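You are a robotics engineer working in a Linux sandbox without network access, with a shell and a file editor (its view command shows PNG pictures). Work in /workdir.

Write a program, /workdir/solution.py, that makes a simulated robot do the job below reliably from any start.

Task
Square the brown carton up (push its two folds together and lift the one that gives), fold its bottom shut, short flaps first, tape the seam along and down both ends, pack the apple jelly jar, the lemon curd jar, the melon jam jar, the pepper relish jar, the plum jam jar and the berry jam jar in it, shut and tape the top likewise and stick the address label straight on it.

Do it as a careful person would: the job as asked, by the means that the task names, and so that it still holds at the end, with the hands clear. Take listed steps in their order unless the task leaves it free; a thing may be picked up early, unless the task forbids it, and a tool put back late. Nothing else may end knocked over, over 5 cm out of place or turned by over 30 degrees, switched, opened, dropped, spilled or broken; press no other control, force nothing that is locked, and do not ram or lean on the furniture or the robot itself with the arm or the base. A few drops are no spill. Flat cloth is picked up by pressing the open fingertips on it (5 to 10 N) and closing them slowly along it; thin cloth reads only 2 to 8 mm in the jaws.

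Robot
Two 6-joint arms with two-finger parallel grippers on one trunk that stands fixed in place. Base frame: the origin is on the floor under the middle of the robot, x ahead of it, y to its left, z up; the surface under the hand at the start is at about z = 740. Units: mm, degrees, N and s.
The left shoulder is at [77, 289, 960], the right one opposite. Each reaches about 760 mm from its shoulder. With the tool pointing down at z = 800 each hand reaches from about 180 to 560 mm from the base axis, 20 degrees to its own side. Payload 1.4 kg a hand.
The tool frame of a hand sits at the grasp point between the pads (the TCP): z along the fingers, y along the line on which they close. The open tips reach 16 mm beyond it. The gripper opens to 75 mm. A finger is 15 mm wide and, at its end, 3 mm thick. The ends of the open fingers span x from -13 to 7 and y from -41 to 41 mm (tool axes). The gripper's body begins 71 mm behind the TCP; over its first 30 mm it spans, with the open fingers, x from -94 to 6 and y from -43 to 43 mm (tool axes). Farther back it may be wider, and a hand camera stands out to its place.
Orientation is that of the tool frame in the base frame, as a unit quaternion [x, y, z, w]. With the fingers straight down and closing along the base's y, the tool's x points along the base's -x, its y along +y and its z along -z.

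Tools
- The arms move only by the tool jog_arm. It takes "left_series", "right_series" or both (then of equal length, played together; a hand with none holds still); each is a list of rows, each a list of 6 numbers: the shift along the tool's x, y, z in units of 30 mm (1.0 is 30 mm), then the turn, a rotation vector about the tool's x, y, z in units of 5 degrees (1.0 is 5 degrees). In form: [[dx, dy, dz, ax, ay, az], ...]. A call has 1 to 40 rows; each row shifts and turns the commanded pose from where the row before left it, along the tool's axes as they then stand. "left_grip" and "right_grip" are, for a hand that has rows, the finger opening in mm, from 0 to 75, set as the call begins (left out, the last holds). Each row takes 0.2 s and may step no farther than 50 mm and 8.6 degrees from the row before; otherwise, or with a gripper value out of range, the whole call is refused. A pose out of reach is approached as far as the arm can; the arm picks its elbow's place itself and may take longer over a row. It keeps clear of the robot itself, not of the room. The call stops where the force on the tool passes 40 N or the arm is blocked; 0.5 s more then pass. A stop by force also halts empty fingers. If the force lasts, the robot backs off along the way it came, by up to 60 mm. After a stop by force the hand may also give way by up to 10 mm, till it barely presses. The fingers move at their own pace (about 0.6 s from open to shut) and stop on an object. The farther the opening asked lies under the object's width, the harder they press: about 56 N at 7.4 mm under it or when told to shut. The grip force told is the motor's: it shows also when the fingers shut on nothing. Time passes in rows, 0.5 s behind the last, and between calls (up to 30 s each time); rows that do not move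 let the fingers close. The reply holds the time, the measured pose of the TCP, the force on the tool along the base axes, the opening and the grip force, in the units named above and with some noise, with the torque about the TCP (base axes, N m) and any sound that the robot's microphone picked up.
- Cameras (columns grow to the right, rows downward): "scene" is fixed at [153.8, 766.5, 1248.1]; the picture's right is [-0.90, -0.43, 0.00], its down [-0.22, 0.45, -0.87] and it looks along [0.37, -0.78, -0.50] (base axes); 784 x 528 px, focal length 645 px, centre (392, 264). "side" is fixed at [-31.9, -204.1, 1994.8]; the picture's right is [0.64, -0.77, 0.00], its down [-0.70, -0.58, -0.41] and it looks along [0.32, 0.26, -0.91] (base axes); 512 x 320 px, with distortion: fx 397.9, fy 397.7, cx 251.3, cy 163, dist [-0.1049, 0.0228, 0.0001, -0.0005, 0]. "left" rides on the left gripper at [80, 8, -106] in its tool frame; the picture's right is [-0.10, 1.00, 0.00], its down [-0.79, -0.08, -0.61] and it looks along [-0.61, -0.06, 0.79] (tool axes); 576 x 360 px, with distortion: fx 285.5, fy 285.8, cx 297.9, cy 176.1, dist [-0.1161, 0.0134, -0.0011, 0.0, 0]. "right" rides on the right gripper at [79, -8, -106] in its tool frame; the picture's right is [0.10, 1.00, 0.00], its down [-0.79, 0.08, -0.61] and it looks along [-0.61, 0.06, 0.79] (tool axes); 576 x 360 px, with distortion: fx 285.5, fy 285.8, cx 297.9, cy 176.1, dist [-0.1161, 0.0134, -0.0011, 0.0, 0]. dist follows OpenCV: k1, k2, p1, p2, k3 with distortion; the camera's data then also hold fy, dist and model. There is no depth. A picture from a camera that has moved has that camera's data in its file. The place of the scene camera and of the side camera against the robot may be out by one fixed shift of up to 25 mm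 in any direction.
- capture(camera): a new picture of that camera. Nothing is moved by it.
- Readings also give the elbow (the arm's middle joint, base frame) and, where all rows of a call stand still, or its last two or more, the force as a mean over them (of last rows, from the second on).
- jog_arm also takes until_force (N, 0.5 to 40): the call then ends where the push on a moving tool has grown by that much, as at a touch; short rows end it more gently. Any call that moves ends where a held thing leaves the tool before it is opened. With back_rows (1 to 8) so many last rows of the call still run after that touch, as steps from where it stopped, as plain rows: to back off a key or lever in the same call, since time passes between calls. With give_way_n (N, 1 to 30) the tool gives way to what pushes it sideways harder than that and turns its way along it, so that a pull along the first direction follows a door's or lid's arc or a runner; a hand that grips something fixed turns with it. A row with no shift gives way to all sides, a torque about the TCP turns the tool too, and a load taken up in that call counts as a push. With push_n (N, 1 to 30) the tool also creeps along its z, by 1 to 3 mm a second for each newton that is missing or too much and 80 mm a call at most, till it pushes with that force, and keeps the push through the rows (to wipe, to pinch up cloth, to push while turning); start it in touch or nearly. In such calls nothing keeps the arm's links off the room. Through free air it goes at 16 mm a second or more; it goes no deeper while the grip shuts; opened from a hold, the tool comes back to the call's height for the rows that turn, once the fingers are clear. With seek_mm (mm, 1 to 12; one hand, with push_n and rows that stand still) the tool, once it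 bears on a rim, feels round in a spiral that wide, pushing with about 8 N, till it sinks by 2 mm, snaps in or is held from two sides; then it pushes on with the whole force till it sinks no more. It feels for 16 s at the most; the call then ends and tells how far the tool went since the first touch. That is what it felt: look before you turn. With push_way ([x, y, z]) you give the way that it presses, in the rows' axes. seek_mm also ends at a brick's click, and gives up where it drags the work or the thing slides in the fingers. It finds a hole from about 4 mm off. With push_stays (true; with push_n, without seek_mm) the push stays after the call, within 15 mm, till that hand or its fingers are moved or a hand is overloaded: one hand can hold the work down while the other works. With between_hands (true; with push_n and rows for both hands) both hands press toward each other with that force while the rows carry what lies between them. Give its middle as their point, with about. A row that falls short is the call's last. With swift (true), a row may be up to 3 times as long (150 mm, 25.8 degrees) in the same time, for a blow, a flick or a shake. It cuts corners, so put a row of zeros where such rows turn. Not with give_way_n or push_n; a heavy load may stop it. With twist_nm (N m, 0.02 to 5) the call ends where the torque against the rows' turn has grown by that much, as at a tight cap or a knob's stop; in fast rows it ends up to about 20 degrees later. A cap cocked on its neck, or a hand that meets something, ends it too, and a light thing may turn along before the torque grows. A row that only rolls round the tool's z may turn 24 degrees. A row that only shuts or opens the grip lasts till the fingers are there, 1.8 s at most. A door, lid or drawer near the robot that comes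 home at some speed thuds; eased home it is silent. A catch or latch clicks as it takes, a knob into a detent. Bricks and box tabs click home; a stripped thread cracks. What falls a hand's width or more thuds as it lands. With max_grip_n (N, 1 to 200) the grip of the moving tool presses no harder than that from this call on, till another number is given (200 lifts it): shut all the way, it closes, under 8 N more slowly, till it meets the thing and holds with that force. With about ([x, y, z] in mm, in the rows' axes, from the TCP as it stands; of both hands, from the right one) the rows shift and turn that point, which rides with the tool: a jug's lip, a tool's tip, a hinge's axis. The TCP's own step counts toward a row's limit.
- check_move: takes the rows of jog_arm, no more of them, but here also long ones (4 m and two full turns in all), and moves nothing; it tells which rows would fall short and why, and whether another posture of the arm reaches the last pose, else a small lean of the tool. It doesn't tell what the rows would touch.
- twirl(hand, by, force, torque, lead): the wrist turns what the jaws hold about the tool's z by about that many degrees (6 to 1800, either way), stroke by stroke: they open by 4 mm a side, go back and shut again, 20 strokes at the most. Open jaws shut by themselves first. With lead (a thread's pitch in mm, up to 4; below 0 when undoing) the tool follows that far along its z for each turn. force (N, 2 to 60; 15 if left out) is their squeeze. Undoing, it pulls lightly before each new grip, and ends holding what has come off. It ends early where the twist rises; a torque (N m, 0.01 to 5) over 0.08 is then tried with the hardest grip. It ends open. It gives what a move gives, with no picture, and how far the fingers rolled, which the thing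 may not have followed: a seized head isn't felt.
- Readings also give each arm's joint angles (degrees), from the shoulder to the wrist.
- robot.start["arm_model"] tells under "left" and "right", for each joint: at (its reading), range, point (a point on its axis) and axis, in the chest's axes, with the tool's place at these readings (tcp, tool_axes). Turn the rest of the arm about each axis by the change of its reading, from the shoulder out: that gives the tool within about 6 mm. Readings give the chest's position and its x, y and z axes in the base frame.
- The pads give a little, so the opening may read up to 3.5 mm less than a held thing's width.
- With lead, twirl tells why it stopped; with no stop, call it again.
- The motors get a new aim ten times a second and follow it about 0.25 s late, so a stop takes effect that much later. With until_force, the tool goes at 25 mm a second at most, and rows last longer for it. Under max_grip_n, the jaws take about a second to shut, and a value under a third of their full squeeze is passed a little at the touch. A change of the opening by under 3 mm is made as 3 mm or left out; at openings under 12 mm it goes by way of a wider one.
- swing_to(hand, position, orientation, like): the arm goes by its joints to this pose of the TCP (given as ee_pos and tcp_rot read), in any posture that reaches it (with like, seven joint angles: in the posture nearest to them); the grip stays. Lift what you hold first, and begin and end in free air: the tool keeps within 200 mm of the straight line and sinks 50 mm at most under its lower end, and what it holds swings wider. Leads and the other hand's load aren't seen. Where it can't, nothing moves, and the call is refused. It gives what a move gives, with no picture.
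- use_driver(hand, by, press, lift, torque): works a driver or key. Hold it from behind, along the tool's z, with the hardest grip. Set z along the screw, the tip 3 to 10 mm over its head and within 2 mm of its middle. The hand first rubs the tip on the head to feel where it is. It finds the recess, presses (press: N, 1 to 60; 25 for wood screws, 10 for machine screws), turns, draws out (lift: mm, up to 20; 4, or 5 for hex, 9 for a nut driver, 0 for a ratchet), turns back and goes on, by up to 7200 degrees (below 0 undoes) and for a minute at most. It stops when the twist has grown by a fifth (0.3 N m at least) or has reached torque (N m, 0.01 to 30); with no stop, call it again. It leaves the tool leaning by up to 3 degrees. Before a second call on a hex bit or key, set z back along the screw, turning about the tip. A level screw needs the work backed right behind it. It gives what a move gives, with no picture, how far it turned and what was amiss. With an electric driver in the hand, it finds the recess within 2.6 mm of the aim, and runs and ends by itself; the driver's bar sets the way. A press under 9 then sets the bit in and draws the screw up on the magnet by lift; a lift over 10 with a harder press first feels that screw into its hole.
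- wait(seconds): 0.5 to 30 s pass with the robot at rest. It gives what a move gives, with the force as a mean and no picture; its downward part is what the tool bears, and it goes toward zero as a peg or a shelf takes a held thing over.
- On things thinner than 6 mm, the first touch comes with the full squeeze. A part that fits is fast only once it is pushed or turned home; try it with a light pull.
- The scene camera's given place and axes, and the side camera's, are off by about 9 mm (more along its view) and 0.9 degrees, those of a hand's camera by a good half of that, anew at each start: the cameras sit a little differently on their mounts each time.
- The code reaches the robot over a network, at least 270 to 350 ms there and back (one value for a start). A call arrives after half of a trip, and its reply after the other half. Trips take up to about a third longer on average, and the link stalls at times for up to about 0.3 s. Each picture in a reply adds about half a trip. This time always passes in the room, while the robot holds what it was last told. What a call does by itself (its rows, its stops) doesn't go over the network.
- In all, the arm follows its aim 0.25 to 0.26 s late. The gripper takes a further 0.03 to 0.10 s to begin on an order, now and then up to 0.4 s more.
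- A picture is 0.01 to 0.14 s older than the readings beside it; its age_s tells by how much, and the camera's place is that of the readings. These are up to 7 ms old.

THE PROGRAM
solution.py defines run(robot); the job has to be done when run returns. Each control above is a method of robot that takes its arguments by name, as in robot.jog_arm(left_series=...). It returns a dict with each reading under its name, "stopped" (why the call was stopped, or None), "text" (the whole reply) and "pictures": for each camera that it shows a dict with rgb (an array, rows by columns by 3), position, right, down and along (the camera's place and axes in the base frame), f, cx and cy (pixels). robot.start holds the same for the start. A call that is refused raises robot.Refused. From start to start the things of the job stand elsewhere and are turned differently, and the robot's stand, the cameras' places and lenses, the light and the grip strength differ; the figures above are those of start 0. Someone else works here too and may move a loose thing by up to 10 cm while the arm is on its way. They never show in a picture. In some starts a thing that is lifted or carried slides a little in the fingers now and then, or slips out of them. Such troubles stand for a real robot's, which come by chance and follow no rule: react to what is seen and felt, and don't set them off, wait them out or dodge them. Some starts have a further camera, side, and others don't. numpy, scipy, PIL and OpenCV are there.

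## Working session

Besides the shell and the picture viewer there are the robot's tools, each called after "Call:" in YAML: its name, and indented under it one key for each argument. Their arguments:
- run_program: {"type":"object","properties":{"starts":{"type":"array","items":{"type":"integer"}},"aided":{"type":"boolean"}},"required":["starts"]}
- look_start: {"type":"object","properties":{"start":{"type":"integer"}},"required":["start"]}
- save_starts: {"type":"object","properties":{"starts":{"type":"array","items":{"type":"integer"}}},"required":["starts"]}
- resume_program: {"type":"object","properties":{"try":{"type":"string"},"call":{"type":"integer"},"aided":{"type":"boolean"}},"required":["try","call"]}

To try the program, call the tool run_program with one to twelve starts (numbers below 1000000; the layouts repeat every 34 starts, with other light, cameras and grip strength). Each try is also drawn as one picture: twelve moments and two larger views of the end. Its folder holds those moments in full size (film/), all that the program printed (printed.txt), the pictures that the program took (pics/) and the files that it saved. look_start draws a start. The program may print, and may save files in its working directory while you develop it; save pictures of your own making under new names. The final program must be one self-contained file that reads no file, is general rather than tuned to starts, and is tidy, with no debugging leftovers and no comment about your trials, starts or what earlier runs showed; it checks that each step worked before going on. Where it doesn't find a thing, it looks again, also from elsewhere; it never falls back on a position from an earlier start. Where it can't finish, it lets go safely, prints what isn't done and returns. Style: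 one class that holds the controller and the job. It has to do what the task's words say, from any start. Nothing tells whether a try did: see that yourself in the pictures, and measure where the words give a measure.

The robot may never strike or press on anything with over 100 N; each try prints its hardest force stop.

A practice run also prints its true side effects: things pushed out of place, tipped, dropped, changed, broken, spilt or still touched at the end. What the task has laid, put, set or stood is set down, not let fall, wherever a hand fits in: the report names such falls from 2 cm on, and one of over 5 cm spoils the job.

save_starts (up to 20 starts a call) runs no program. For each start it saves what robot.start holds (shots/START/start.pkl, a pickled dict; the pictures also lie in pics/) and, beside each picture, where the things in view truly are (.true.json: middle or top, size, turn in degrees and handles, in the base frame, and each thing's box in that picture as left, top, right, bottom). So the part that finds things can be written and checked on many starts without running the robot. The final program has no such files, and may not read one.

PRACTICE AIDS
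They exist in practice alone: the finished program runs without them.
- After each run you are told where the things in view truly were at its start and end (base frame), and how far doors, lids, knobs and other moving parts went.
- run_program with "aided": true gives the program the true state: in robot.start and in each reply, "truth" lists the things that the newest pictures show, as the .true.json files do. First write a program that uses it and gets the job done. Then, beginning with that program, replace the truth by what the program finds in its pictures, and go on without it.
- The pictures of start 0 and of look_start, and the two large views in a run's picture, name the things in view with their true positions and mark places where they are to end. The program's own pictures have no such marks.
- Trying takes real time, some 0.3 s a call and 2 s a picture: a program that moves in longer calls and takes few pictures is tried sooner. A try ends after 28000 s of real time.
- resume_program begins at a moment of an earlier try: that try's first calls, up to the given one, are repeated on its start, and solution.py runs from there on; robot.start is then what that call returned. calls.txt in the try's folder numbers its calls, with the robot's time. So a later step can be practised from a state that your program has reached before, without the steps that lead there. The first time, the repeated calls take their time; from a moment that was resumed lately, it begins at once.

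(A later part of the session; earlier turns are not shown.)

View /workdir/tmp/m.png

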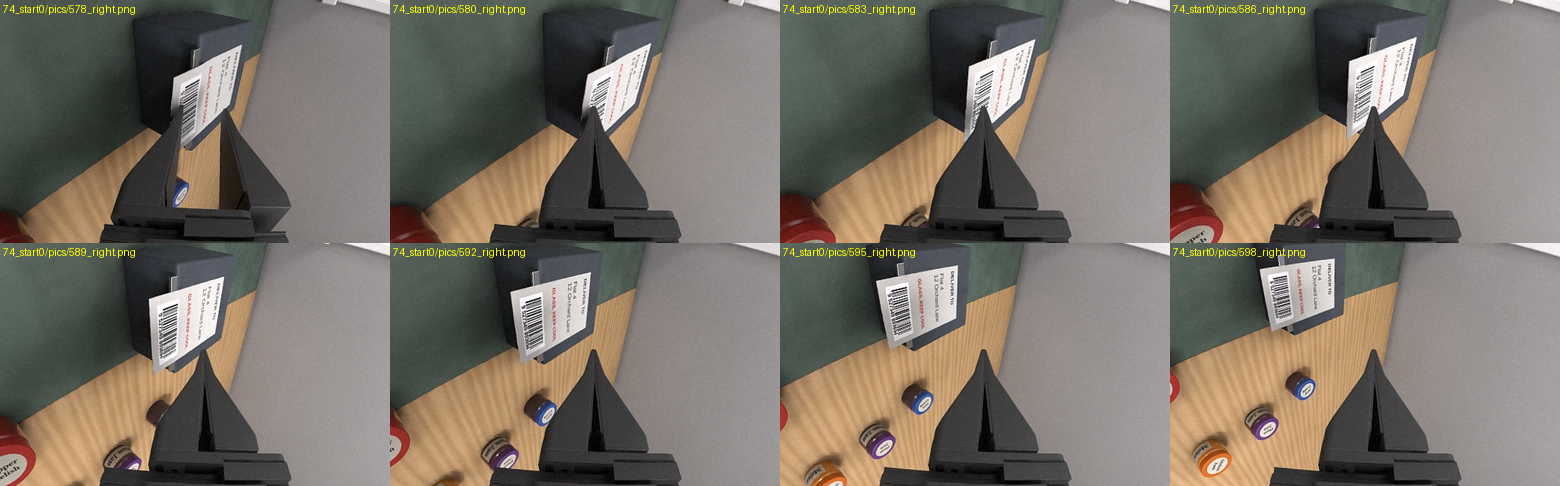

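```bash
cd /workdir; ls; cat solution.py; cat dev.py; cat exp1.py
```

```text
__pycache__
build.sh
dev.py
exp1.py
lib.py
packer.py
pics
runs
shots
solution.py
src
start0
tmp
tools
vis.py
import sys,time; sys.path.insert(0,'/workdir')
from exp1 import *
@safe
def run(robot):
    d=Dev(robot,'074_start0/peeled'); d.trim[R][:]=0
    E=vec(493,-159,806); O=flat(0,18); log(margin(R,[place(E,O)]))
    d.go(R,place(E-X*50+Z*80,O),place(E-X*30,O),grip=40,exact=True); d.cap('right'); d.go(R,place(E+X*16,O),step=6); d.cap('right'); log(d.point(R),d.grip(R,0),d.point(R)); d.cap('right'); d.mark('pinch')
    for v in ((14,0,12),(5,0,20),(-20,0,30),(-50,0,50),(-80,0,80)):
        d.go(R,place(E+v,O),step=5); d.cap('right'); log(v,d.T['address label'],force(d,R),d.opening(R))
    d.mark('peeled')
import sys,glob,pickle,os; sys.path.insert(0,'/workdir')
from packer import *
import packer
np.set_printoptions(precision=1,suppress=True,linewidth=200)
LOG=None
def log(*a):
    global LOG
    if LOG is None: LOG=open('log.txt','w')
    print(*a,file=LOG,flush=True)
def gunR(az,lam):
    m=rz(az)[:,0]; gx=-(Z*cos(lam)+m*sin(lam)); gy=-m*cos(lam)+Z*sin(lam)
    return np.column_stack([gx,gy,cross(gx,gy)])
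def gun_true(T,R0):
    t=T['red tape gun']; c=np.array(t['centre']); hd=np.array(t['handles'][0])-c
    def res(w):
        R=turn(w)@R0; a=t['yaw']
        return np.r_[R@[-93.8,-16.9,0]-hd,(np.degrees(np.arccos(R[2,2]))-t['tilt'])*1.5,(R[1,0]*cos(a)-R[0,0]*sin(a))*100,w/50]
    R=turn(least_squares(res,np.zeros(3),diff_step=None,x_scale=1).x)@R0
    return c+R@[141.5,-50.5,0],R
class Counter:
    def __init__(s,robot): s.r=robot; s.n=0
    def __getattr__(s,k):
        
        if k=='spy': return None
        f=getattr(s.r,k)
        if k in('start','Refused'): return f
        def g(*a,**kw):
            s.n+=1; r=f(*a,**kw)
            if k=='jog_arm' and getattr(s,'spy',None): s.spy(kw,r)
            return r
        return g
class Abort(Exception): pass
def safe(f):
    def run(robot):
        try: f(robot)
        except Abort: pass
    return run
class Dev(Packer):
    verbose=False; strict=True; holding=None
    def __init__(s,robot,state=None):
        robot=Counter(robot); s.T={}
        if state:
            s.carried={h:np.zeros((0,4)) for h in HANDS}; s.blocks={}; s.__dict__.update(pickle.load(open('/workdir/runs/'+state+'.state','rb'))); robot.n=s.calls; s.robot=robot
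            if 'left_ee_pos' in robot.start:
                log('resumed',state,'drift',[np.array(robot.start[h+'_ee_pos'])-s.reading[h+'_ee_pos'] for h in HANDS])
        else: super().__init__(robot)
    def spy(s,kw,r):
        s.reading=r
        for h in HANDS:
            if h+'_series' in kw:
                q=s.joints(h); p0,R0=forward(h,s.aim[h]); p1,R1=forward(h,q); rows=np.array(kw[h+'_series'])
                log('   ',s.robot.n,h[0],len(rows),'cmd',round(np.linalg.norm(rows[:,:3].sum(0))*30),'lag',round(np.linalg.norm(p0-p1)),round(np.linalg.norm(turn_of(R0.T@R1))),s.aim[h]-q,'p',p1,'F',np.array(r[h+'_ft_force']),r['clock'])
    def mark(s,name):
        s.reading=s.robot.wait(seconds=0.5); s.calls=s.robot.n; s.reading={k:v for k,v in s.reading.items() if k not in('pictures','truth')}
        pickle.dump({k:v for k,v in s.__dict__.items() if k!='robot'},open(name+'.state','wb')); log('MARK',name,'call',s.calls,'t',s.reading['clock'])
    def play(s,aims,*a,**k):
        w={h:s.way[h] for h in aims}; ok=super().play(aims,*a,**k)
        ex=[l for l in s.reading['text'].split('\n') if l and not l.startswith(('clock','left_','right_','chest','left joints','right joints','stops so far','stopped in'))]
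        if s.verbose:
            for h in aims: log(f"  t={s.reading['clock']} {h[0]} at={s.point(h,w[h].at)} err={s.point(h,w[h].at)-w[h].p-w[h].R@w[h].at} F={np.array(s.reading[h+'_ft_force'])} op={s.opening(h)}")
        if ex or not ok: log('   !!',s.robot.n,(s.reading['stopped'] or '')[:90],ex)
        if not ok and s.strict and not k.get('until_force'): s.see('ABORT'); raise Abort()
        return ok
    def solve(s,h,w):
        q,m=super().solve(h,w)
        if m<0 and s.robot.n!=getattr(s,'_w',0): s._w=s.robot.n; log('   UNREACH',h,w.p,q,round(m))
        return q,m
    def cap(s,*cs):
        for c in cs:
            r=s.robot.capture(camera=c); s.pic=r['pictures'][c]
            for t in r.get('truth',[]): s.T[t['name']]=dict(t,fresh=True)
    def see(s,tag='',cams=('scene',)):
        for t in s.T.values(): t['fresh']=False
        s.cap(*cams); o=[]
        for k,t in sorted(s.T.items()):
            if not t['fresh']: continue
            if 'carton' in k and 'leaflet' not in k:
                n=''.join(w[0] for w in k[13:].split())
                if 'now' in t: o.append(f"{n}={t['now']:.0f}")
                elif not n: o.append(f"root={t['centre']} yaw={t['yaw']} tilt={t['tilt']}")
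                elif n!='i': o.append(str(t))
            elif not any(w in k for w in('jar','label','gun','leaflet')): o.append(str(t))
        log('T',tag,*o)
    def start0(s):
        s.error['left'][OFFSET]=[.38,.26,.28,.16,-.11,-.98]; s.error['left'][SAG]=[0,0,.28,.07,.2,0]; s.error['left'][BASE]=[13.8,6.4,10.8]
        s.error['right'][OFFSET]=[.03,.16,.97,-.86,.33,-2.1]; s.error['right'][SAG]=[0,0,-.13,.35,.76,0]
        for h in HANDS: s.resync(h)
def parts(th,fl):
    e,n,a=np.eye(3); s=cos(th)*e+sin(th)*n; si=sin(th)*e-cos(th)*n
    W={'front':(105*e,n,89,51.5),'back':(105*e+150*s,-n,89,51.5),'left':(75*s,si,85,47.5),'right':(210*e+75*s,-si,85,47.5)}
    o={}
    for k,(c,inn,far,h) in W.items():
        o['brown carton'+('' if k=='front' else f' {k} wall')]=c
        for end,sg in(('bottom',1),('top',-1)):
            nm=f'brown carton {k} {end} flap'; f=fl.get(nm,0); o[nm]=c+sg*a*(h+(far-h)*cos(f))+inn*(far-h)*sin(f)
    return o
def tube(T):
    """origin (corner A, mid height), frame (e,n,a), theta from fresh truth"""
    F={k:t for k,t in T.items() if t['fresh']}
    th=[t['now'] if 'back' not in k else 180-t['now'] for k,t in F.items() if k.endswith(' wall')]; th=np.mean(th)
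    P=parts(th,{k:t['now'] for k,t in F.items() if 'flap' in k}); ks=[k for k in P if k in F]
    A=np.array([P[k] for k in ks]); B=np.array([F[k]['centre'] for k in ks],float)
    R=Rotation.align_vectors(B-B.mean(0),A-A.mean(0))[0].as_matrix(); o=B.mean(0)-R@A.mean(0)
    return o,R,th
def margin(h,ways): return round(min(inverse(h,w.p,w.R)[1] for w in ways))
def fresh(robot):
    r=robot.wait(seconds=0.5)
    for h in HANDS: r=robot.swing_to(hand=h,position=r[h+'_ee_pos'],orientation=r[h+'_tcp_rot']) if not globals().__setitem__('_a'+h,(r[h+'_ee_pos'],r[h+'_tcp_rot'])) else 0
    d=Dev(robot); d.reading=r; d.start0(); d.error['left'][BASE][2]=2.
    for h in HANDS:
        p,q=globals()['_a'+h]; d.aim[h]=inverse(h,np.array(p),Rotation.from_quat(q).as_matrix())[0]
    return d
from dev import *
L,R=HANDS
def tl(h,t,x=380): return rx(-SIDE[h]*t)@ry(-np.interp(x,[400,520],[0,25]))@DOWN
def feel(d,hands,force,tries=3):
    """press with force, re-anchoring on the measured point"""
    for i in range(tries):
        ws={}
        for h in hands:
            w=d.way[h]; f=np.array(force[h],float); u=unit(f); p=w.p+w.R@w.at
            ws[h]=[place(p+u*((d.point(h,w.at)-p)@u),w.R,f,w.at)]
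        d.move(ws)
    return {h:d.point(h,d.way[h].at) for h in hands}
def opencarton(d,x,yA):
    y={L:yA,R:yA-360}; O={h:tl(h,18,x) for h in HANDS}
    d.swing({h:place([x,y[h]+SIDE[h]*14,815],O[h]) for h in HANDS},grip={L:0,R:0})
    d.move({h:[place([x,y[h]+SIDE[h]*14,755],O[h])] for h in HANDS},step=12); d.settle(L,R)
    d.move({h:[place([x,y[h]+SIDE[h]*14,740],O[h],[0,0,-3])] for h in HANDS},step=5)
    P=feel(d,HANDS,{h:[0,0,-3] for h in HANDS},2)
    for h in HANDS: d.error[h][BASE][2]+=740-P[h][2]; log(d.error[h][BASE])
    d.move({h:[place([x,y[h]+SIDE[h]*14,744],O[h]),place([x,y[h]+SIDE[h]*2,743],O[h],[0,-SIDE[h]*4,0])] for h in HANDS},step=4)
    P=feel(d,HANDS,{h:[0,-SIDE[h]*5,0] for h in HANDS},1); y0={h:P[h][1] for h in HANDS}; log(y0)
    def at(th,F):
        s=np.interp(th,[55,90],[0,70]); t=np.interp(th,[60,90],[18,34]); up=np.interp(th,[45,58],[0,12])
        return {L:[place([x,y0[L]-s-up*cos(th)/max(sin(th),.5),743+up],tl(L,t,x),[0,-F,0])],R:[place([x,y0[R]-s+150*(1-cos(th)),743+148*sin(th)-np.interp(th,[50,90],[0,14])],tl(R,np.interp(th,[50,90],[18,28]),x),[0,F,0])]}
    for F,th in ((11.5,0),(11.5,10),(10,20),(6,35),(4,50),(3,58),(3,70),(3,80),(3,94)): d.move(at(th,F),step=5); th>15 and d.see(th)
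    w=d.way[R]; p=w.p+w.R@TIP
    d.move({R:[place(p+[0,-45,-5],w.R),place(p+[0,-110,-25],w.R),place(p+[0,-150,-25],w.R),place(p+[0,-150,60],w.R)],L:[d.shifted(L,[0,0,0]),d.shifted(L,[0,0,0]),d.shifted(L,[0,30,10]),d.shifted(L,[0,60,80])]},step=5); d.see('free')
def jarR(h,P,tilt,roll=0):
    v=P-shoulder(h); return rz(atan(v[1],v[0]))@ry(-tilt)@DOWN@rz(roll)
def movejar(d,h,P,Q,tilt,roll=0):
    P=vec(*P[:2],764); Q=vec(*Q[:2],766); O=jarR(h,P,tilt,roll); O2=jarR(h,Q,tilt,roll); at=vec(-3,0,4)
    d.swing({h:place(P+Z*80,O,at=at)},grip={h:75}); d.go(h,place(P+Z*45,O,at=at),exact=True); d.go(h,place(P,O,at=at),step=10)
    log('jar',d.grip(h,40),d.reading[h+'_grasp_force']); d.holding=h; f0=np.array(d.reading[h+'_ft_force'])
    d.load[h]=(1.2,at); d.go(h,place(P+Z*80,O,at=at)); log(f0,d.reading[h+'_ft_force'],d.pose(h)[0]-d.way[h].p)
    d.swing({h:place(Q+Z*80,O2,at=at)}); d.go(h,place(Q+Z*15,O2,at=at)); d.load[h]=(0,at); d.go(h,place(Q-Z*3,O2,at=at),step=5); d.holding=None
    d.grip(h,75); d.go(h,place(Q+Z*80,O2,at=at))
def lean(az,t,roll=0): return rz(az)@ry(-t)@DOWN@rz(roll)
def force(d,h):
    "force at the tool point from the servo lag"
    q=d.joints(h); tau=(d.aim[h]-q-FRICTION*d.sense[h])/GIVE; at=d.way[h].at
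    J=np.array([torques(h,q,f,at) for f in np.eye(3)]).T; W=GIVE/FRICTION
    return np.linalg.lstsq(J*W[:,None],tau*W,rcond=None)[0]
def aimed(az,t,x):
    "tool z tilted t toward az, tool x as near as may be to x"
    z=rz(az)@ry(-t)@(-Z); return frame(z,cross(z,x))
def boxof(d):
    o,F,th=tube(d.T); e,n,a=F.T; s=cos(th)*e+sin(th)*n
    return o+105*e+75*s,e,n,a
CORE=vec(-3,0,13)
def flapway(c,out,a,half,h,phi,O,r=62,side=NONE,F=0,off=0):
    "tip on the outer face of the flap hinged at c+out*half+a*h"
    u=a*cos(phi)-out*sin(phi); w=-out*cos(phi)-a*sin(phi)
    return place(c+out*half+a*h+side+u*r-w*(9+off),O,w*F,at=CORE)
def gunway(d,h,p,az,lam,F=NONE): return place(p,gunR(az,lam)@d.gunR.T,F,d.roller)
def gunlog(d,h,c,e,n,a):
    p,O=d.pose(h); t=d.T.get('red tape gun'); r=d.point(h,d.roller)-c; s=f'      roller {np.array([-r@e,r@n,r@a])} F {force(d,h)}'
    if t and t['fresh']:
        q,G=gun_true(d.T,O@d.gunR); r=q-c; s+=f' true {np.array([-r@e,r@n,r@a])} lam {atan(G[:,0]@e,-G[:,0]@a):.0f} side {G[:,0]@n*57:.0f} op {d.opening(h)}'
    log(s)
def gunfix(d,h):
    "aided: take the true grasp"
    d.cap('scene'); p,O=d.pose(h); q,G=gun_true(d.T,O@d.gunR); w=d.way[h]; d.roller=O.T@(q-p); d.gunR=O.T@G; d.way[h]=w._replace(at=d.roller)
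def lean_on(d,h,way,tries=1,step=4):
    "go to a way point and take the depth along its force from where the hand is"
    d.go(h,way,step=step)
    for _ in range(tries):
        u=unit(way.force); dep=(d.point(h,way.at)-way.p-way.R@way.at)@u; way=way._replace(p=way.p+u*dep); d.go(h,way,step=step)
    return way
def sq(h,P,e,beta,al=12,F=0,off=0):
    n=cross(Z,e); u=-Z*cos(beta)+n*sin(beta); i=e*SIDE[h]; z=i*cos(al)+u*sin(al); x=-i*sin(al)+u*cos(al)
    return place(P-i*(109+off),np.column_stack([x,cross(z,x),z]),i*F,at=vec(-8,0,16))
JAT=vec(-3,0,0)
def pickjar(d,h,P,t,others,z=777):
    best=None
    for az in range(-180,180,10):
        O=lean(az,t); w=place(vec(*P[:2],z),O,at=JAT); m=min(margin(h,[w,place(vec(*P[:2],z+60),O,at=JAT)]),20)
        g=min([gap(moved(hand_balls(h,75),w.p,O),np.array([[o[0],o[1],762,30]])) for o in others]+[20])
        sc=min(m,g)-abs(wrap(az-60))/100
        if best is None or sc>best[0]: best=(sc,az,O)
    sc,az,O=best; log('pick',P,t,az,round(sc)); P=vec(*P[:2],z)
    d.travel(h,place(P+Z*50,O,at=JAT),grip=75,exact=True); d.go(h,place(P,O,at=JAT),step=10,exact=True)
    log('jar',d.grip(h,40)); d.holding=h; d.load[h]=(2.5,JAT); d.carried[h]=np.array([[*(JAT+O.T@Z*-16),33]]); d.go(h,place(P+Z*70,O,at=JAT))

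def world(d,top=252/2+53.5,but=()):
    d.blocks={'feeder':standing((576,-159),-90,(120,118,80)),'leaflet':standing((760,150),0,(220,440,270)),'gun':standing((400,452),0,(320,130,62))}
    for k,t in d.T.items():
        if 'jar' in k and k not in but: d.blocks[k]=standing(t['centre'],0,(50,50,44))
    c,e,n,a=boxof(d); d.blocks['box']=standing(c,atan(e[1],e[0]),(220,160,top))
def flat(az,p,side=1):
    "fingers closing in the vertical plane; camera to the left (side=1)"
    z=rz(az)@ry(p)@X; x=rz(az)@Y*side; return np.column_stack([x,cross(z,x),z])
```

```bash
cd /workdir; cat src/*.py
```

```text
"""Erect a flat carton, tape its bottom, pack six jars in it, tape its top and label it."""
import re
from collections import namedtuple

import cv2
import numpy as np
from scipy import ndimage
from scipy.optimize import least_squares
from scipy.sparse.csgraph import dijkstra
from scipy.spatial.transform import Rotation

# ---------------------------------------------------------------- the robot (mm, degrees, N)

HANDS = ("left", "right")
OTHER = {"left": "right", "right": "left"}
SIDE = {"left": 1, "right": -1}
LOW = np.array([-148.0, -88, 2, -88, 2, -118])
HIGH = np.array([173.0, 118, 175, 88, 178, 118])
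UPPER_ARM, WRIST_LINK = 264.0, 74.0
FOREARM = np.array([245.0, 0, 60])
HAND_OFFSET = np.array([44.0, 0, 166.3])
FLANGE = np.array([[0.0, 0, 1], [0, 1, 0], [-1, 0, 0]])
GIVE = np.degrees(1 / np.array([80.0, 80, 80, 10, 10, 10]))  # servo give, degrees per N m
FLEX = np.array([0.12, 0.12, 0.12, 0.2, 0.2, 0.2])  # give of the links, which the motors do not read
FRICTION = np.array([0.35, 0.9, 1.0, 1.0, 0.65, 0.6])  # how far a joint rests short of its aim
PLAY = np.array([0.12, 0.2, 0.2, 0.1, 0.1, 0.08])  # how far a link trails its motor
LINK_MASS = (1.4, 1.0, 0.45, 0.4, 0.7)
TIP = np.array([-3.0, 0, 16])
DOWN = np.diag([-1.0, 1, -1])
X, Y, Z = np.eye(3)
NONE = np.zeros(3)

# A point of a path: the TCP's pose, and the force that the hand exerts at a point of the tool.
Way = namedtuple("Way", "p R force at", defaults=(NONE, TIP))


def vec(*values):
    return np.array(values, float)


def unit(v):
    v = np.asarray(v, float)
    return v / np.linalg.norm(v, axis=-1, keepdims=True)


def cross(a, b):
    return np.array([a[1] * b[2] - a[2] * b[1], a[2] * b[0] - a[0] * b[2], a[0] * b[1] - a[1] * b[0]])


def cos(angle):
    return np.cos(np.radians(angle))


def sin(angle):
    return np.sin(np.radians(angle))


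def atan(y, x):
    return np.degrees(np.arctan2(y, x))


def wrap(angle, period=360):
    return (angle + period / 2) % period - period / 2


def rx(angle):
    c, s = cos(angle), sin(angle)
    return np.array([[1, 0, 0], [0, c, -s], [0, s, c]])


def ry(angle):
    c, s = cos(angle), sin(angle)
    return np.array([[c, 0, s], [0, 1, 0], [-s, 0, c]])


def rz(angle):
    c, s = cos(angle), sin(angle)
    return np.array([[c, -s, 0], [s, c, 0], [0, 0, 1]])


def turn(rotation_vector):
    return cv2.Rodrigues(np.radians(np.asarray(rotation_vector, float)))[0]


def turn_of(R):
    return np.degrees(Rotation.from_matrix(R).as_rotvec())


def frame(z, y):
    """The axes whose z is given and whose y is as near as may be to the given one."""
    z = unit(z)
    y = unit(y - z * (z @ y))
    return np.column_stack([cross(y, z), y, z])


def place(point, R, force=NONE, at=TIP):
    """The way point that brings the tool's point `at` to `point`."""
    at = np.asarray(at, float)
    return Way(np.asarray(point, float) - R @ at, R, np.asarray(force, float), at)


def blend(a, b, t):
    """Between two way points, with the second one's tool point on a straight line."""
    R = a.R @ turn(turn_of(a.R.T @ b.R) * t)
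    point = (1 - t) * (a.p + a.R @ b.at) + t * (b.p + b.R @ b.at)
    return place(point, R, (1 - t) * a.force + t * b.force, b.at)


def shoulder(hand):
    return vec(60, 300 * SIDE[hand], 960)


def chain(hand, q):
    """The TCP's pose, and a point on each joint's axis with that axis."""
    s = SIDE[hand]
    R1 = rz(-s * q[0])
    p2 = shoulder(hand) + 20 * R1[:, 0]
    p3 = p2 + UPPER_ARM * (R1 @ ry(q[1]))[:, 2]
    p4 = p3 + R1 @ ry(q[1] + q[2] - 90) @ FOREARM
    R4 = R1 @ ry(q[1] + q[2] + q[3] - 90)
    p5 = p4 + WRIST_LINK * R4[:, 0]
    R5 = R4 @ rz(s * (q[4] - 90))
    R = R5 @ rx(-s * q[5]) @ FLANGE
    points = np.array([shoulder(hand), p2, p3, p4, p5, p5])
    axes = np.array([-s * Z, R1[:, 1], R1[:, 1], R1[:, 1], s * R4[:, 2], -s * R5[:, 0]])
    return p5 + R @ HAND_OFFSET, R, points, axes


def forward(hand, q):
    return chain(hand, q)[:2]


def inverse(hand, p, R):
    """Joint angles for a pose, and how many degrees are left to the nearest limit."""
    s = SIDE[hand]
    w = p - R @ HAND_OFFSET - shoulder(hand)
    azimuth = atan(w[1], w[0])
    R1 = rz(azimuth)
    z = R1.T @ R[:, 2]
    yaw = np.degrees(np.arcsin(np.clip(z[1], -1, 1)))
    pitch = wrap(atan(-z[2], z[0]) - 60) + 60
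    out = np.hypot(w[0], w[1]) - 20 - WRIST_LINK * cos(pitch)
    up = w[2] + WRIST_LINK * sin(pitch)
    a, b = UPPER_ARM, np.linalg.norm(FOREARM)
    beyond = np.hypot(out, up) - a - b
    d = np.clip(np.hypot(out, up), 20, a + b - 1e-6)
    q2 = atan(out, up) - np.degrees(np.arccos(np.clip((a * a + d * d - b * b) / (2 * a * d), -1, 1)))
    bend = 180 - np.degrees(np.arccos(np.clip((a * a + b * b - d * d) / (2 * a * b), -1, 1)))
    q3 = bend + atan(FOREARM[2], FOREARM[0])
    M = (R1 @ ry(pitch) @ rz(yaw)).T @ R @ FLANGE.T
    q = vec(-s * azimuth, q2, q3, pitch - q2 - q3 + 90, 90 + s * yaw, -s * atan(M[2, 1], M[1, 1]))
    stretch = (bend - 10) / 2 if beyond < 0 else -5 - beyond
    return q, min((q - LOW).min(), (HIGH - q).min(), stretch)


def torques(hand, q, force, at):
    """Joint torques (N m) with which the arm exerts a force at a point of its tool."""
    p, R, points, axes = chain(hand, q)
    return (np.cross(p + R @ at - points, force) * axes).sum(1) / 1000


def weight_torques(hand, q):
    """Joint torques (N m) that the arm's own weight puts on it."""
    _, R, points, axes = chain(hand, q)
    middles = (points[1:4] + points[2:5]) / 2
    centres = np.vstack([middles, points[4], points[4] + R @ vec(5, 0, 70)])
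    arms = centres[None] - points[:, None]
    moments = arms[..., 0] * axes[:, 1:2] - arms[..., 1] * axes[:, 0:1]
    return (np.triu(np.ones((6, 6)))[:, 1:] * moments) @ LINK_MASS * 9.81e-3


# What a start leaves unknown about an arm: its joints' zeros, their sag under the arm's weight,
# their play, the place of its foot, and how its camera sits.
OFFSET, SAG, SLACK, BASE, MOUNT = slice(0, 6), slice(6, 12), slice(12, 18), slice(18, 21), slice(21, 27)
ERROR_SPREAD = np.r_[[1.5] * 6, 0.01, 0.12, 0.15, 0.6, 0.6, 0.01, [0.15] * 6, [6.0] * 3, [7.0] * 3, [0.7] * 3]


def true_pose(hand, q, sense, weight, error):
    p, R = forward(hand, q + error[OFFSET] + error[SAG] * weight - (PLAY + error[SLACK]) * sense)
    return p + error[BASE], R




# ---------------------------------------------------------------- shapes, to keep clear of things

Block = namedtuple("Block", "centre axes half")
TABLE = 740.0
CLEAR = 25.0
FIXTURES = [Block(vec(500, 0, TABLE - 500), np.eye(3), vec(2000, 2000, 500)),
            Block(vec(0, 0, 1000), np.eye(3), vec(110, 150, 500))]


def hand_balls(hand, opening):
    """Balls (x, y, z, radius) that fill the fingers, the gripper and the camera, in tool axes."""
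    finger = [(-3, 1, 9, 8), (-5, 3, -8, 10), (-7, 5, -28, 13), (-28, 6, -38, 12), (-8, 8, -48, 14),
              (-50, 8, -54, 13), (-10, 24, -68, 16), (-44, 22, -68, 16), (-78, 22, -68, 16)]
    balls = [(x, s * (opening / 2 + y), z, r) for x, y, z, r in finger for s in (-1, 1)]
    balls += [(x, y, -87, 21) for x in (-14, -44, -74) for y in (-24, 24)]
    side = 8 * SIDE[hand]
    return np.array(balls + [(-44, 0, -120, 32), (-44, 0, -160, 34), (12, side, -135, 14),
                             (45, side, -128, 12), (80, side, -115, 20)], float)


def moved(balls, p, R):
    return np.column_stack([p + balls[:, :3] @ R.T, balls[:, 3]])


def arm_balls(hand, q, balls):
    """The hand's balls and the arm's in the base frame."""
    p, R, points, axes = chain(hand, q)
    links = [points[4] + SIDE[hand] * axes[4] * 50, points[3], (points[3] + points[4]) / 2]
    links += list(np.linspace(points[3], points[2], 7)[1:]) + list(np.linspace(points[2], points[1], 6)[1:-1])
    return np.vstack([moved(balls, p, R), np.column_stack([links, np.full(len(links), 37.0)])])


def gap(a, b):
    """The least distance between two sets of balls."""
    return (np.linalg.norm(a[:, None, :3] - b[:, :3], axis=2) - a[:, None, 3] - b[:, 3]).min()


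def block_gap(balls, blocks):
    """The least distance between balls and blocks."""
    centres, axes, halves = (np.array(part) for part in zip(*blocks))
    out = np.abs((balls[None, :, :3] - centres[:, None]) @ axes) - halves[:, None]
    return (np.linalg.norm(np.maximum(out, 0), axis=2) + np.minimum(out.max(2), 0) - balls[:, 3]).min()


def standing(place_on_table, yaw, size):
    """A block that stands on the table."""
    return Block(vec(*place_on_table[:2], TABLE + size[2] / 2), rz(yaw), vec(*size) / 2)


def route(start, goal, clearance, extra):
    """Joint waypoints of a short path between two postures that keeps CLEAR, or less near its
    ends where they have less. `extra` are postures worth passing through."""
    weights = vec(1, 1, 1, 0.5, 0.5, 0.3)
    ends = [(q, clearance(q) - 2) for q in (start, goal)]

    def free(q, need):
        return clearance(q) >= min(need, *(c + np.linalg.norm((q - end) * weights) for end, c in ends))

    def passable(a, b, need):
        count = 2 + int(np.linalg.norm((b - a) * weights) / 2)
        return all(free(a + (b - a) * t, need) for t in rng.permutation(np.linspace(0, 1, count + 1)[1:-1]))

    rng = np.random.default_rng(0)
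    for need, samples in ((CLEAR, 0), (CLEAR, 80), (CLEAR / 2, 160), (3, 240)):
        drawn = [start + (goal - start) * np.clip(rng.uniform(-0.3, 1.3), 0, 1)
                 + rng.normal(size=6) * rng.uniform(3, 25) for _ in range(samples)]
        nodes = np.array([start, goal] + [q for q in np.clip(extra + drawn, LOW + 4, HIGH - 4) if free(q, need)])
        cost = np.linalg.norm((nodes[:, None] - nodes) * weights, axis=2) + 5
        known = set()
        for _ in range(400):
            before = dijkstra(cost, indices=1, return_predecessors=True)[1]
            if before[0] < 0:
                break
            path = [0]
            while path[-1] != 1:
                path.append(before[path[-1]])
            for a, b in zip(path, path[1:]):
                if (a, b) not in known and not passable(nodes[a], nodes[b], need):
                    cost[a, b] = cost[b, a] = 0
                    break
                known.add((a, b))
            else:
                return nodes[path]
    return None
class Packer:
    """The controller of both arms and the packing job."""

    class Failed(Exception):
        """A step that could not be done."""

    def __init__(self, robot):
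        self.robot = robot
        self.reading = robot.start
        self.error = {h: np.zeros(len(ERROR_SPREAD)) for h in HANDS}
        self.load = {h: (0.0, NONE) for h in HANDS}
        self.sense = {h: np.zeros(6) for h in HANDS}
        self.trim = {h: np.zeros(6) for h in HANDS}
        self.holding = None
        self.carried = {h: np.zeros((0, 4)) for h in HANDS}
        self.blocks = {}
        self.aim, self.meant, self.way = {}, {}, {}
        for hand in HANDS:
            self.resync(hand)

    # ------------------------------------------------------------ where the hands are

    def joints(self, hand):
        R = Rotation.from_quat(self.reading[hand + "_tcp_rot"]).as_matrix()
        return inverse(hand, np.array(self.reading[hand + "_ee_pos"]), R)[0]

    def opening(self, hand):
        return self.reading[hand + "_opening"]

    def burden(self, hand, q, force=NONE, at=TIP):
        """Joint torques for what the hand carries and for the force that it exerts."""
        weight, centre = self.load[hand]
        return torques(hand, q, weight * Z, centre) + torques(hand, q, force, at)

    def pose(self, hand):
        """The TCP's true pose, as far as it is known."""
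        q, way = self.joints(hand), self.way.get(hand)
        effort = self.burden(hand, q, way.force, way.at) if way else np.zeros(6)
        return true_pose(hand, q - FLEX * effort, self.sense[hand], weight_torques(hand, q), self.error[hand])

    def point(self, hand, at=TIP):
        p, R = self.pose(hand)
        return p + R @ at

    def resync(self, hand):
        """After a call that fell short the arm's aim is where it stands."""
        self.aim[hand] = self.meant[hand] = self.joints(hand)
        self.trim[hand] = np.zeros(6)
        self.way.pop(hand, None)
        self.way[hand] = Way(*self.pose(hand))

    def solve(self, hand, way):
        """The joint readings at which the hand truly is at a way point, and their margin."""
        error = self.error[hand]
        q, margin = inverse(hand, way.p - error[BASE], way.R)
        q = q - error[OFFSET] - error[SAG] * weight_torques(hand, q)
        return q + FLEX * self.burden(hand, q, way.force, way.at), margin

    # ------------------------------------------------------------ moving

    def aims_along(self, hand, ways):
        """Joint aims that make up for the arm's give and friction along a path."""
        aims = []
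        for way in ways:
            q, _ = self.solve(hand, way)
            step = (q - self.meant[hand]) / 0.25
            self.sense[hand] = np.clip(self.sense[hand] + step, -1, 1)
            self.meant[hand], self.way[hand] = q, way
            lead = GIVE * self.burden(hand, q, way.force, way.at) + (FRICTION + PLAY) * self.sense[hand]
            aims.append(np.clip(q + lead + self.trim[hand], LOW + 0.5, HIGH - 0.5))
        return aims

    def rows(self, hand, start, aims):
        p, R = forward(hand, start)
        rows = []
        for q in aims:
            p1, R1 = forward(hand, q)
            rows.append(np.r_[R.T @ (p1 - p) / 30, turn_of(R.T @ R1) / 5])
            p, R = p1, R1
        return np.array(rows)

    def play(self, aims, grip=None, rest=1, creep=None, **options):
        """Run series of joint aims; False where the robot stopped short. With creep no call goes
        farther than that, so that a hand may bear on something that does not yield."""
        series = {h: [self.aim[h]] for h in aims}
        travel = [0.0]
        for k in range(max(len(a) for a in aims.values()) + rest):
            goal = {h: a[min(k, len(a) - 1)] for h, a in aims.items()}
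            sizes = np.array([self.rows(h, series[h][-1], [goal[h]])[0] for h in aims])
            shift, swing = np.linalg.norm(sizes.reshape(-1, 2, 3), axis=2).max(0) * (30, 5)
            count = 1 + int(max(shift / (creep / 2 if creep else 45), swing / 8))
            travel += [max(shift, 2.5 * swing) / count] * count
            for h in aims:
                series[h] += list(np.linspace(series[h][-1], goal[h], count + 1)[1:])
        first = 1
        while first < len(travel):
            count = int(np.clip((np.cumsum(travel[first:]) <= (creep or np.inf)).sum(), 1, 40))
            call = dict(options)
            for h in aims:
                part = series[h][first:first + count]
                call[h + "_series"] = self.rows(h, self.aim[h], part).tolist()
                if grip and h in grip:
                    call[h + "_grip"] = float(grip[h])
                self.aim[h] = part[-1]
            self.reading = self.robot.jog_arm(**call)
            why = self.reading["stopped"] or ""
            if "held thing left" in why and not self.holding:
                first += int(re.search(r"row (\d+)", why)[1]) - 1
                self.aim.update({h: self.joints(h) for h in aims})
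                return self.play({h: series[h][first:] for h in aims}, grip, 0, creep, **options)
            if why or "out of reach" in self.reading["text"]:
                for h in aims:
                    self.resync(h)
                return False
            first += count
        return True

    def move(self, paths, step=20, swing=5, **options):
        """Take one hand or both along straight pieces through way points, in step."""
        fine = {h: [self.way[h]] for h in paths}
        for k in range(max(len(p) for p in paths.values())):
            legs = {h: (fine[h][-1], p[min(k, len(p) - 1)]) for h, p in paths.items()}
            count = 1 + int(max(max(np.linalg.norm(b.p - a.p) / step,
                                    np.linalg.norm(turn_of(a.R.T @ b.R)) / swing,
                                    np.linalg.norm(b.force - a.force) / 3) for a, b in legs.values()))
            for h, (a, b) in legs.items():
                fine[h] += [blend(a, b, (i + 1) / count) for i in range(count)]
        return self.play({h: self.aims_along(h, fine[h][1:]) for h in paths}, **options)

    def swing(self, goals, **options):
        """Take one hand or both to way points by their joints."""
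        ends = {h: (inverse(h, *self.way[h][:2])[0], inverse(h, *w[:2])[0]) for h, w in goals.items()}
        count = 1 + int(max(np.abs(b - a) @ vec(1, 1, 1, 0.6, 0.6, 0.6) for a, b in ends.values()) / 8)
        ways = {h: [Way(*forward(h, q)) for q in np.linspace(a, b, count + 1)[1:-1]] + [goals[h]]
                for h, (a, b) in ends.items()}
        return self.play({h: self.aims_along(h, ways[h]) for h in goals}, **options)

    def settle(self, *hands, tries=2, within=1.5):
        """Bring hands in free air the last millimetres to their way points."""
        for _ in range(tries):
            aims = {}
            for h in hands:
                way, q = self.way[h], self.joints(h)
                p, R = self.pose(h)
                if np.linalg.norm(p + R @ way.at - way.p - way.R @ way.at) < within:
                    continue
                short = np.clip(self.meant[h] + PLAY * self.sense[h] - q, -5, 5)
                short[np.abs(short) < 0.12] = 0
                sense = np.where(short == 0, self.sense[h], np.sign(short))
                self.trim[h] = np.clip(self.trim[h] + 0.4 * short, -3, 3)
                aims[h] = [self.aim[h] + short + 0.8 * FRICTION * (sense - self.sense[h])]
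                self.sense[h] = sense
            if not aims:
                break
            self.play(aims, rest=2)

    def go(self, hand, *ways, grip=None, exact=False, **options):
        done = self.move({hand: ways}, grip=None if grip is None else {hand: grip},
                         rest=2 if exact else 1, **options)
        if done and exact:
            self.settle(hand)
        return done

    def grip(self, hand, opening, **options):
        self.play({hand: [self.aim[hand]]}, grip={hand: opening}, rest=3, **options)
        return self.opening(hand)

    def shifted(self, hand, by, force=NONE):
        way = self.way[hand]
        return Way(way.p + by, way.R, np.asarray(force, float), way.at)


    # ------------------------------------------------------------ keeping clear

    def posture(self, hand):
        return inverse(hand, *self.way[hand][:2])[0]

    def balls(self, hand, opening=None):
        opening = self.opening(hand) if opening is None else opening
        return np.vstack([hand_balls(hand, opening), self.carried[hand]])

    def clearance(self, hand, opening=None, but=()):
        """A function that tells how far a posture of the arm keeps from everything else."""
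        other = OTHER[hand]
        balls, beside = self.balls(hand, opening), arm_balls(other, self.posture(other), self.balls(other))
        blocks = FIXTURES + [block for name, block in self.blocks.items() if name not in but]

        def clearance(q):
            arm = arm_balls(hand, q, balls)
            return min(gap(arm, beside), block_gap(arm, blocks))
        return clearance

    def travel(self, hand, way, grip=None, exact=False):
        """Take a hand to a way point round whatever is known to be in the way."""
        goal, margin = inverse(hand, way.p, way.R)
        if margin < 0:
            raise self.Failed(f"the {hand} hand cannot reach its place")
        raised = [inverse(hand, w.p + Z * up - w.R[:, 2] * back, w.R) for w in (self.way[hand], way)
                  for up, back in ((40, 0), (90, 0), (150, 0), (220, 0), (0, 50), (40, 50), (90, 100))]
        clearance = self.clearance(hand, max(self.opening(hand), grip or 0))
        path = route(self.posture(hand), goal, clearance, [q for q, left in raised if left > -20])
        if path is None:
            raise self.Failed(f"no free way for the {hand} hand")
        ways = []
        for a, b in zip(path, path[1:]):
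            count = 1 + int(np.abs(b - a) @ vec(1, 1, 1, 0.6, 0.6, 0.6) / 8)
            ways += [Way(*forward(hand, q)) for q in np.linspace(a, b, count + 1)[[*range(1, count + 1), count]]]
        done = self.play({hand: self.aims_along(hand, ways[:-2] + [way])}, rest=2 if exact else 1,
                         grip=None if grip is None else {hand: grip})
        if done and exact:
            self.settle(hand)
        return done
```

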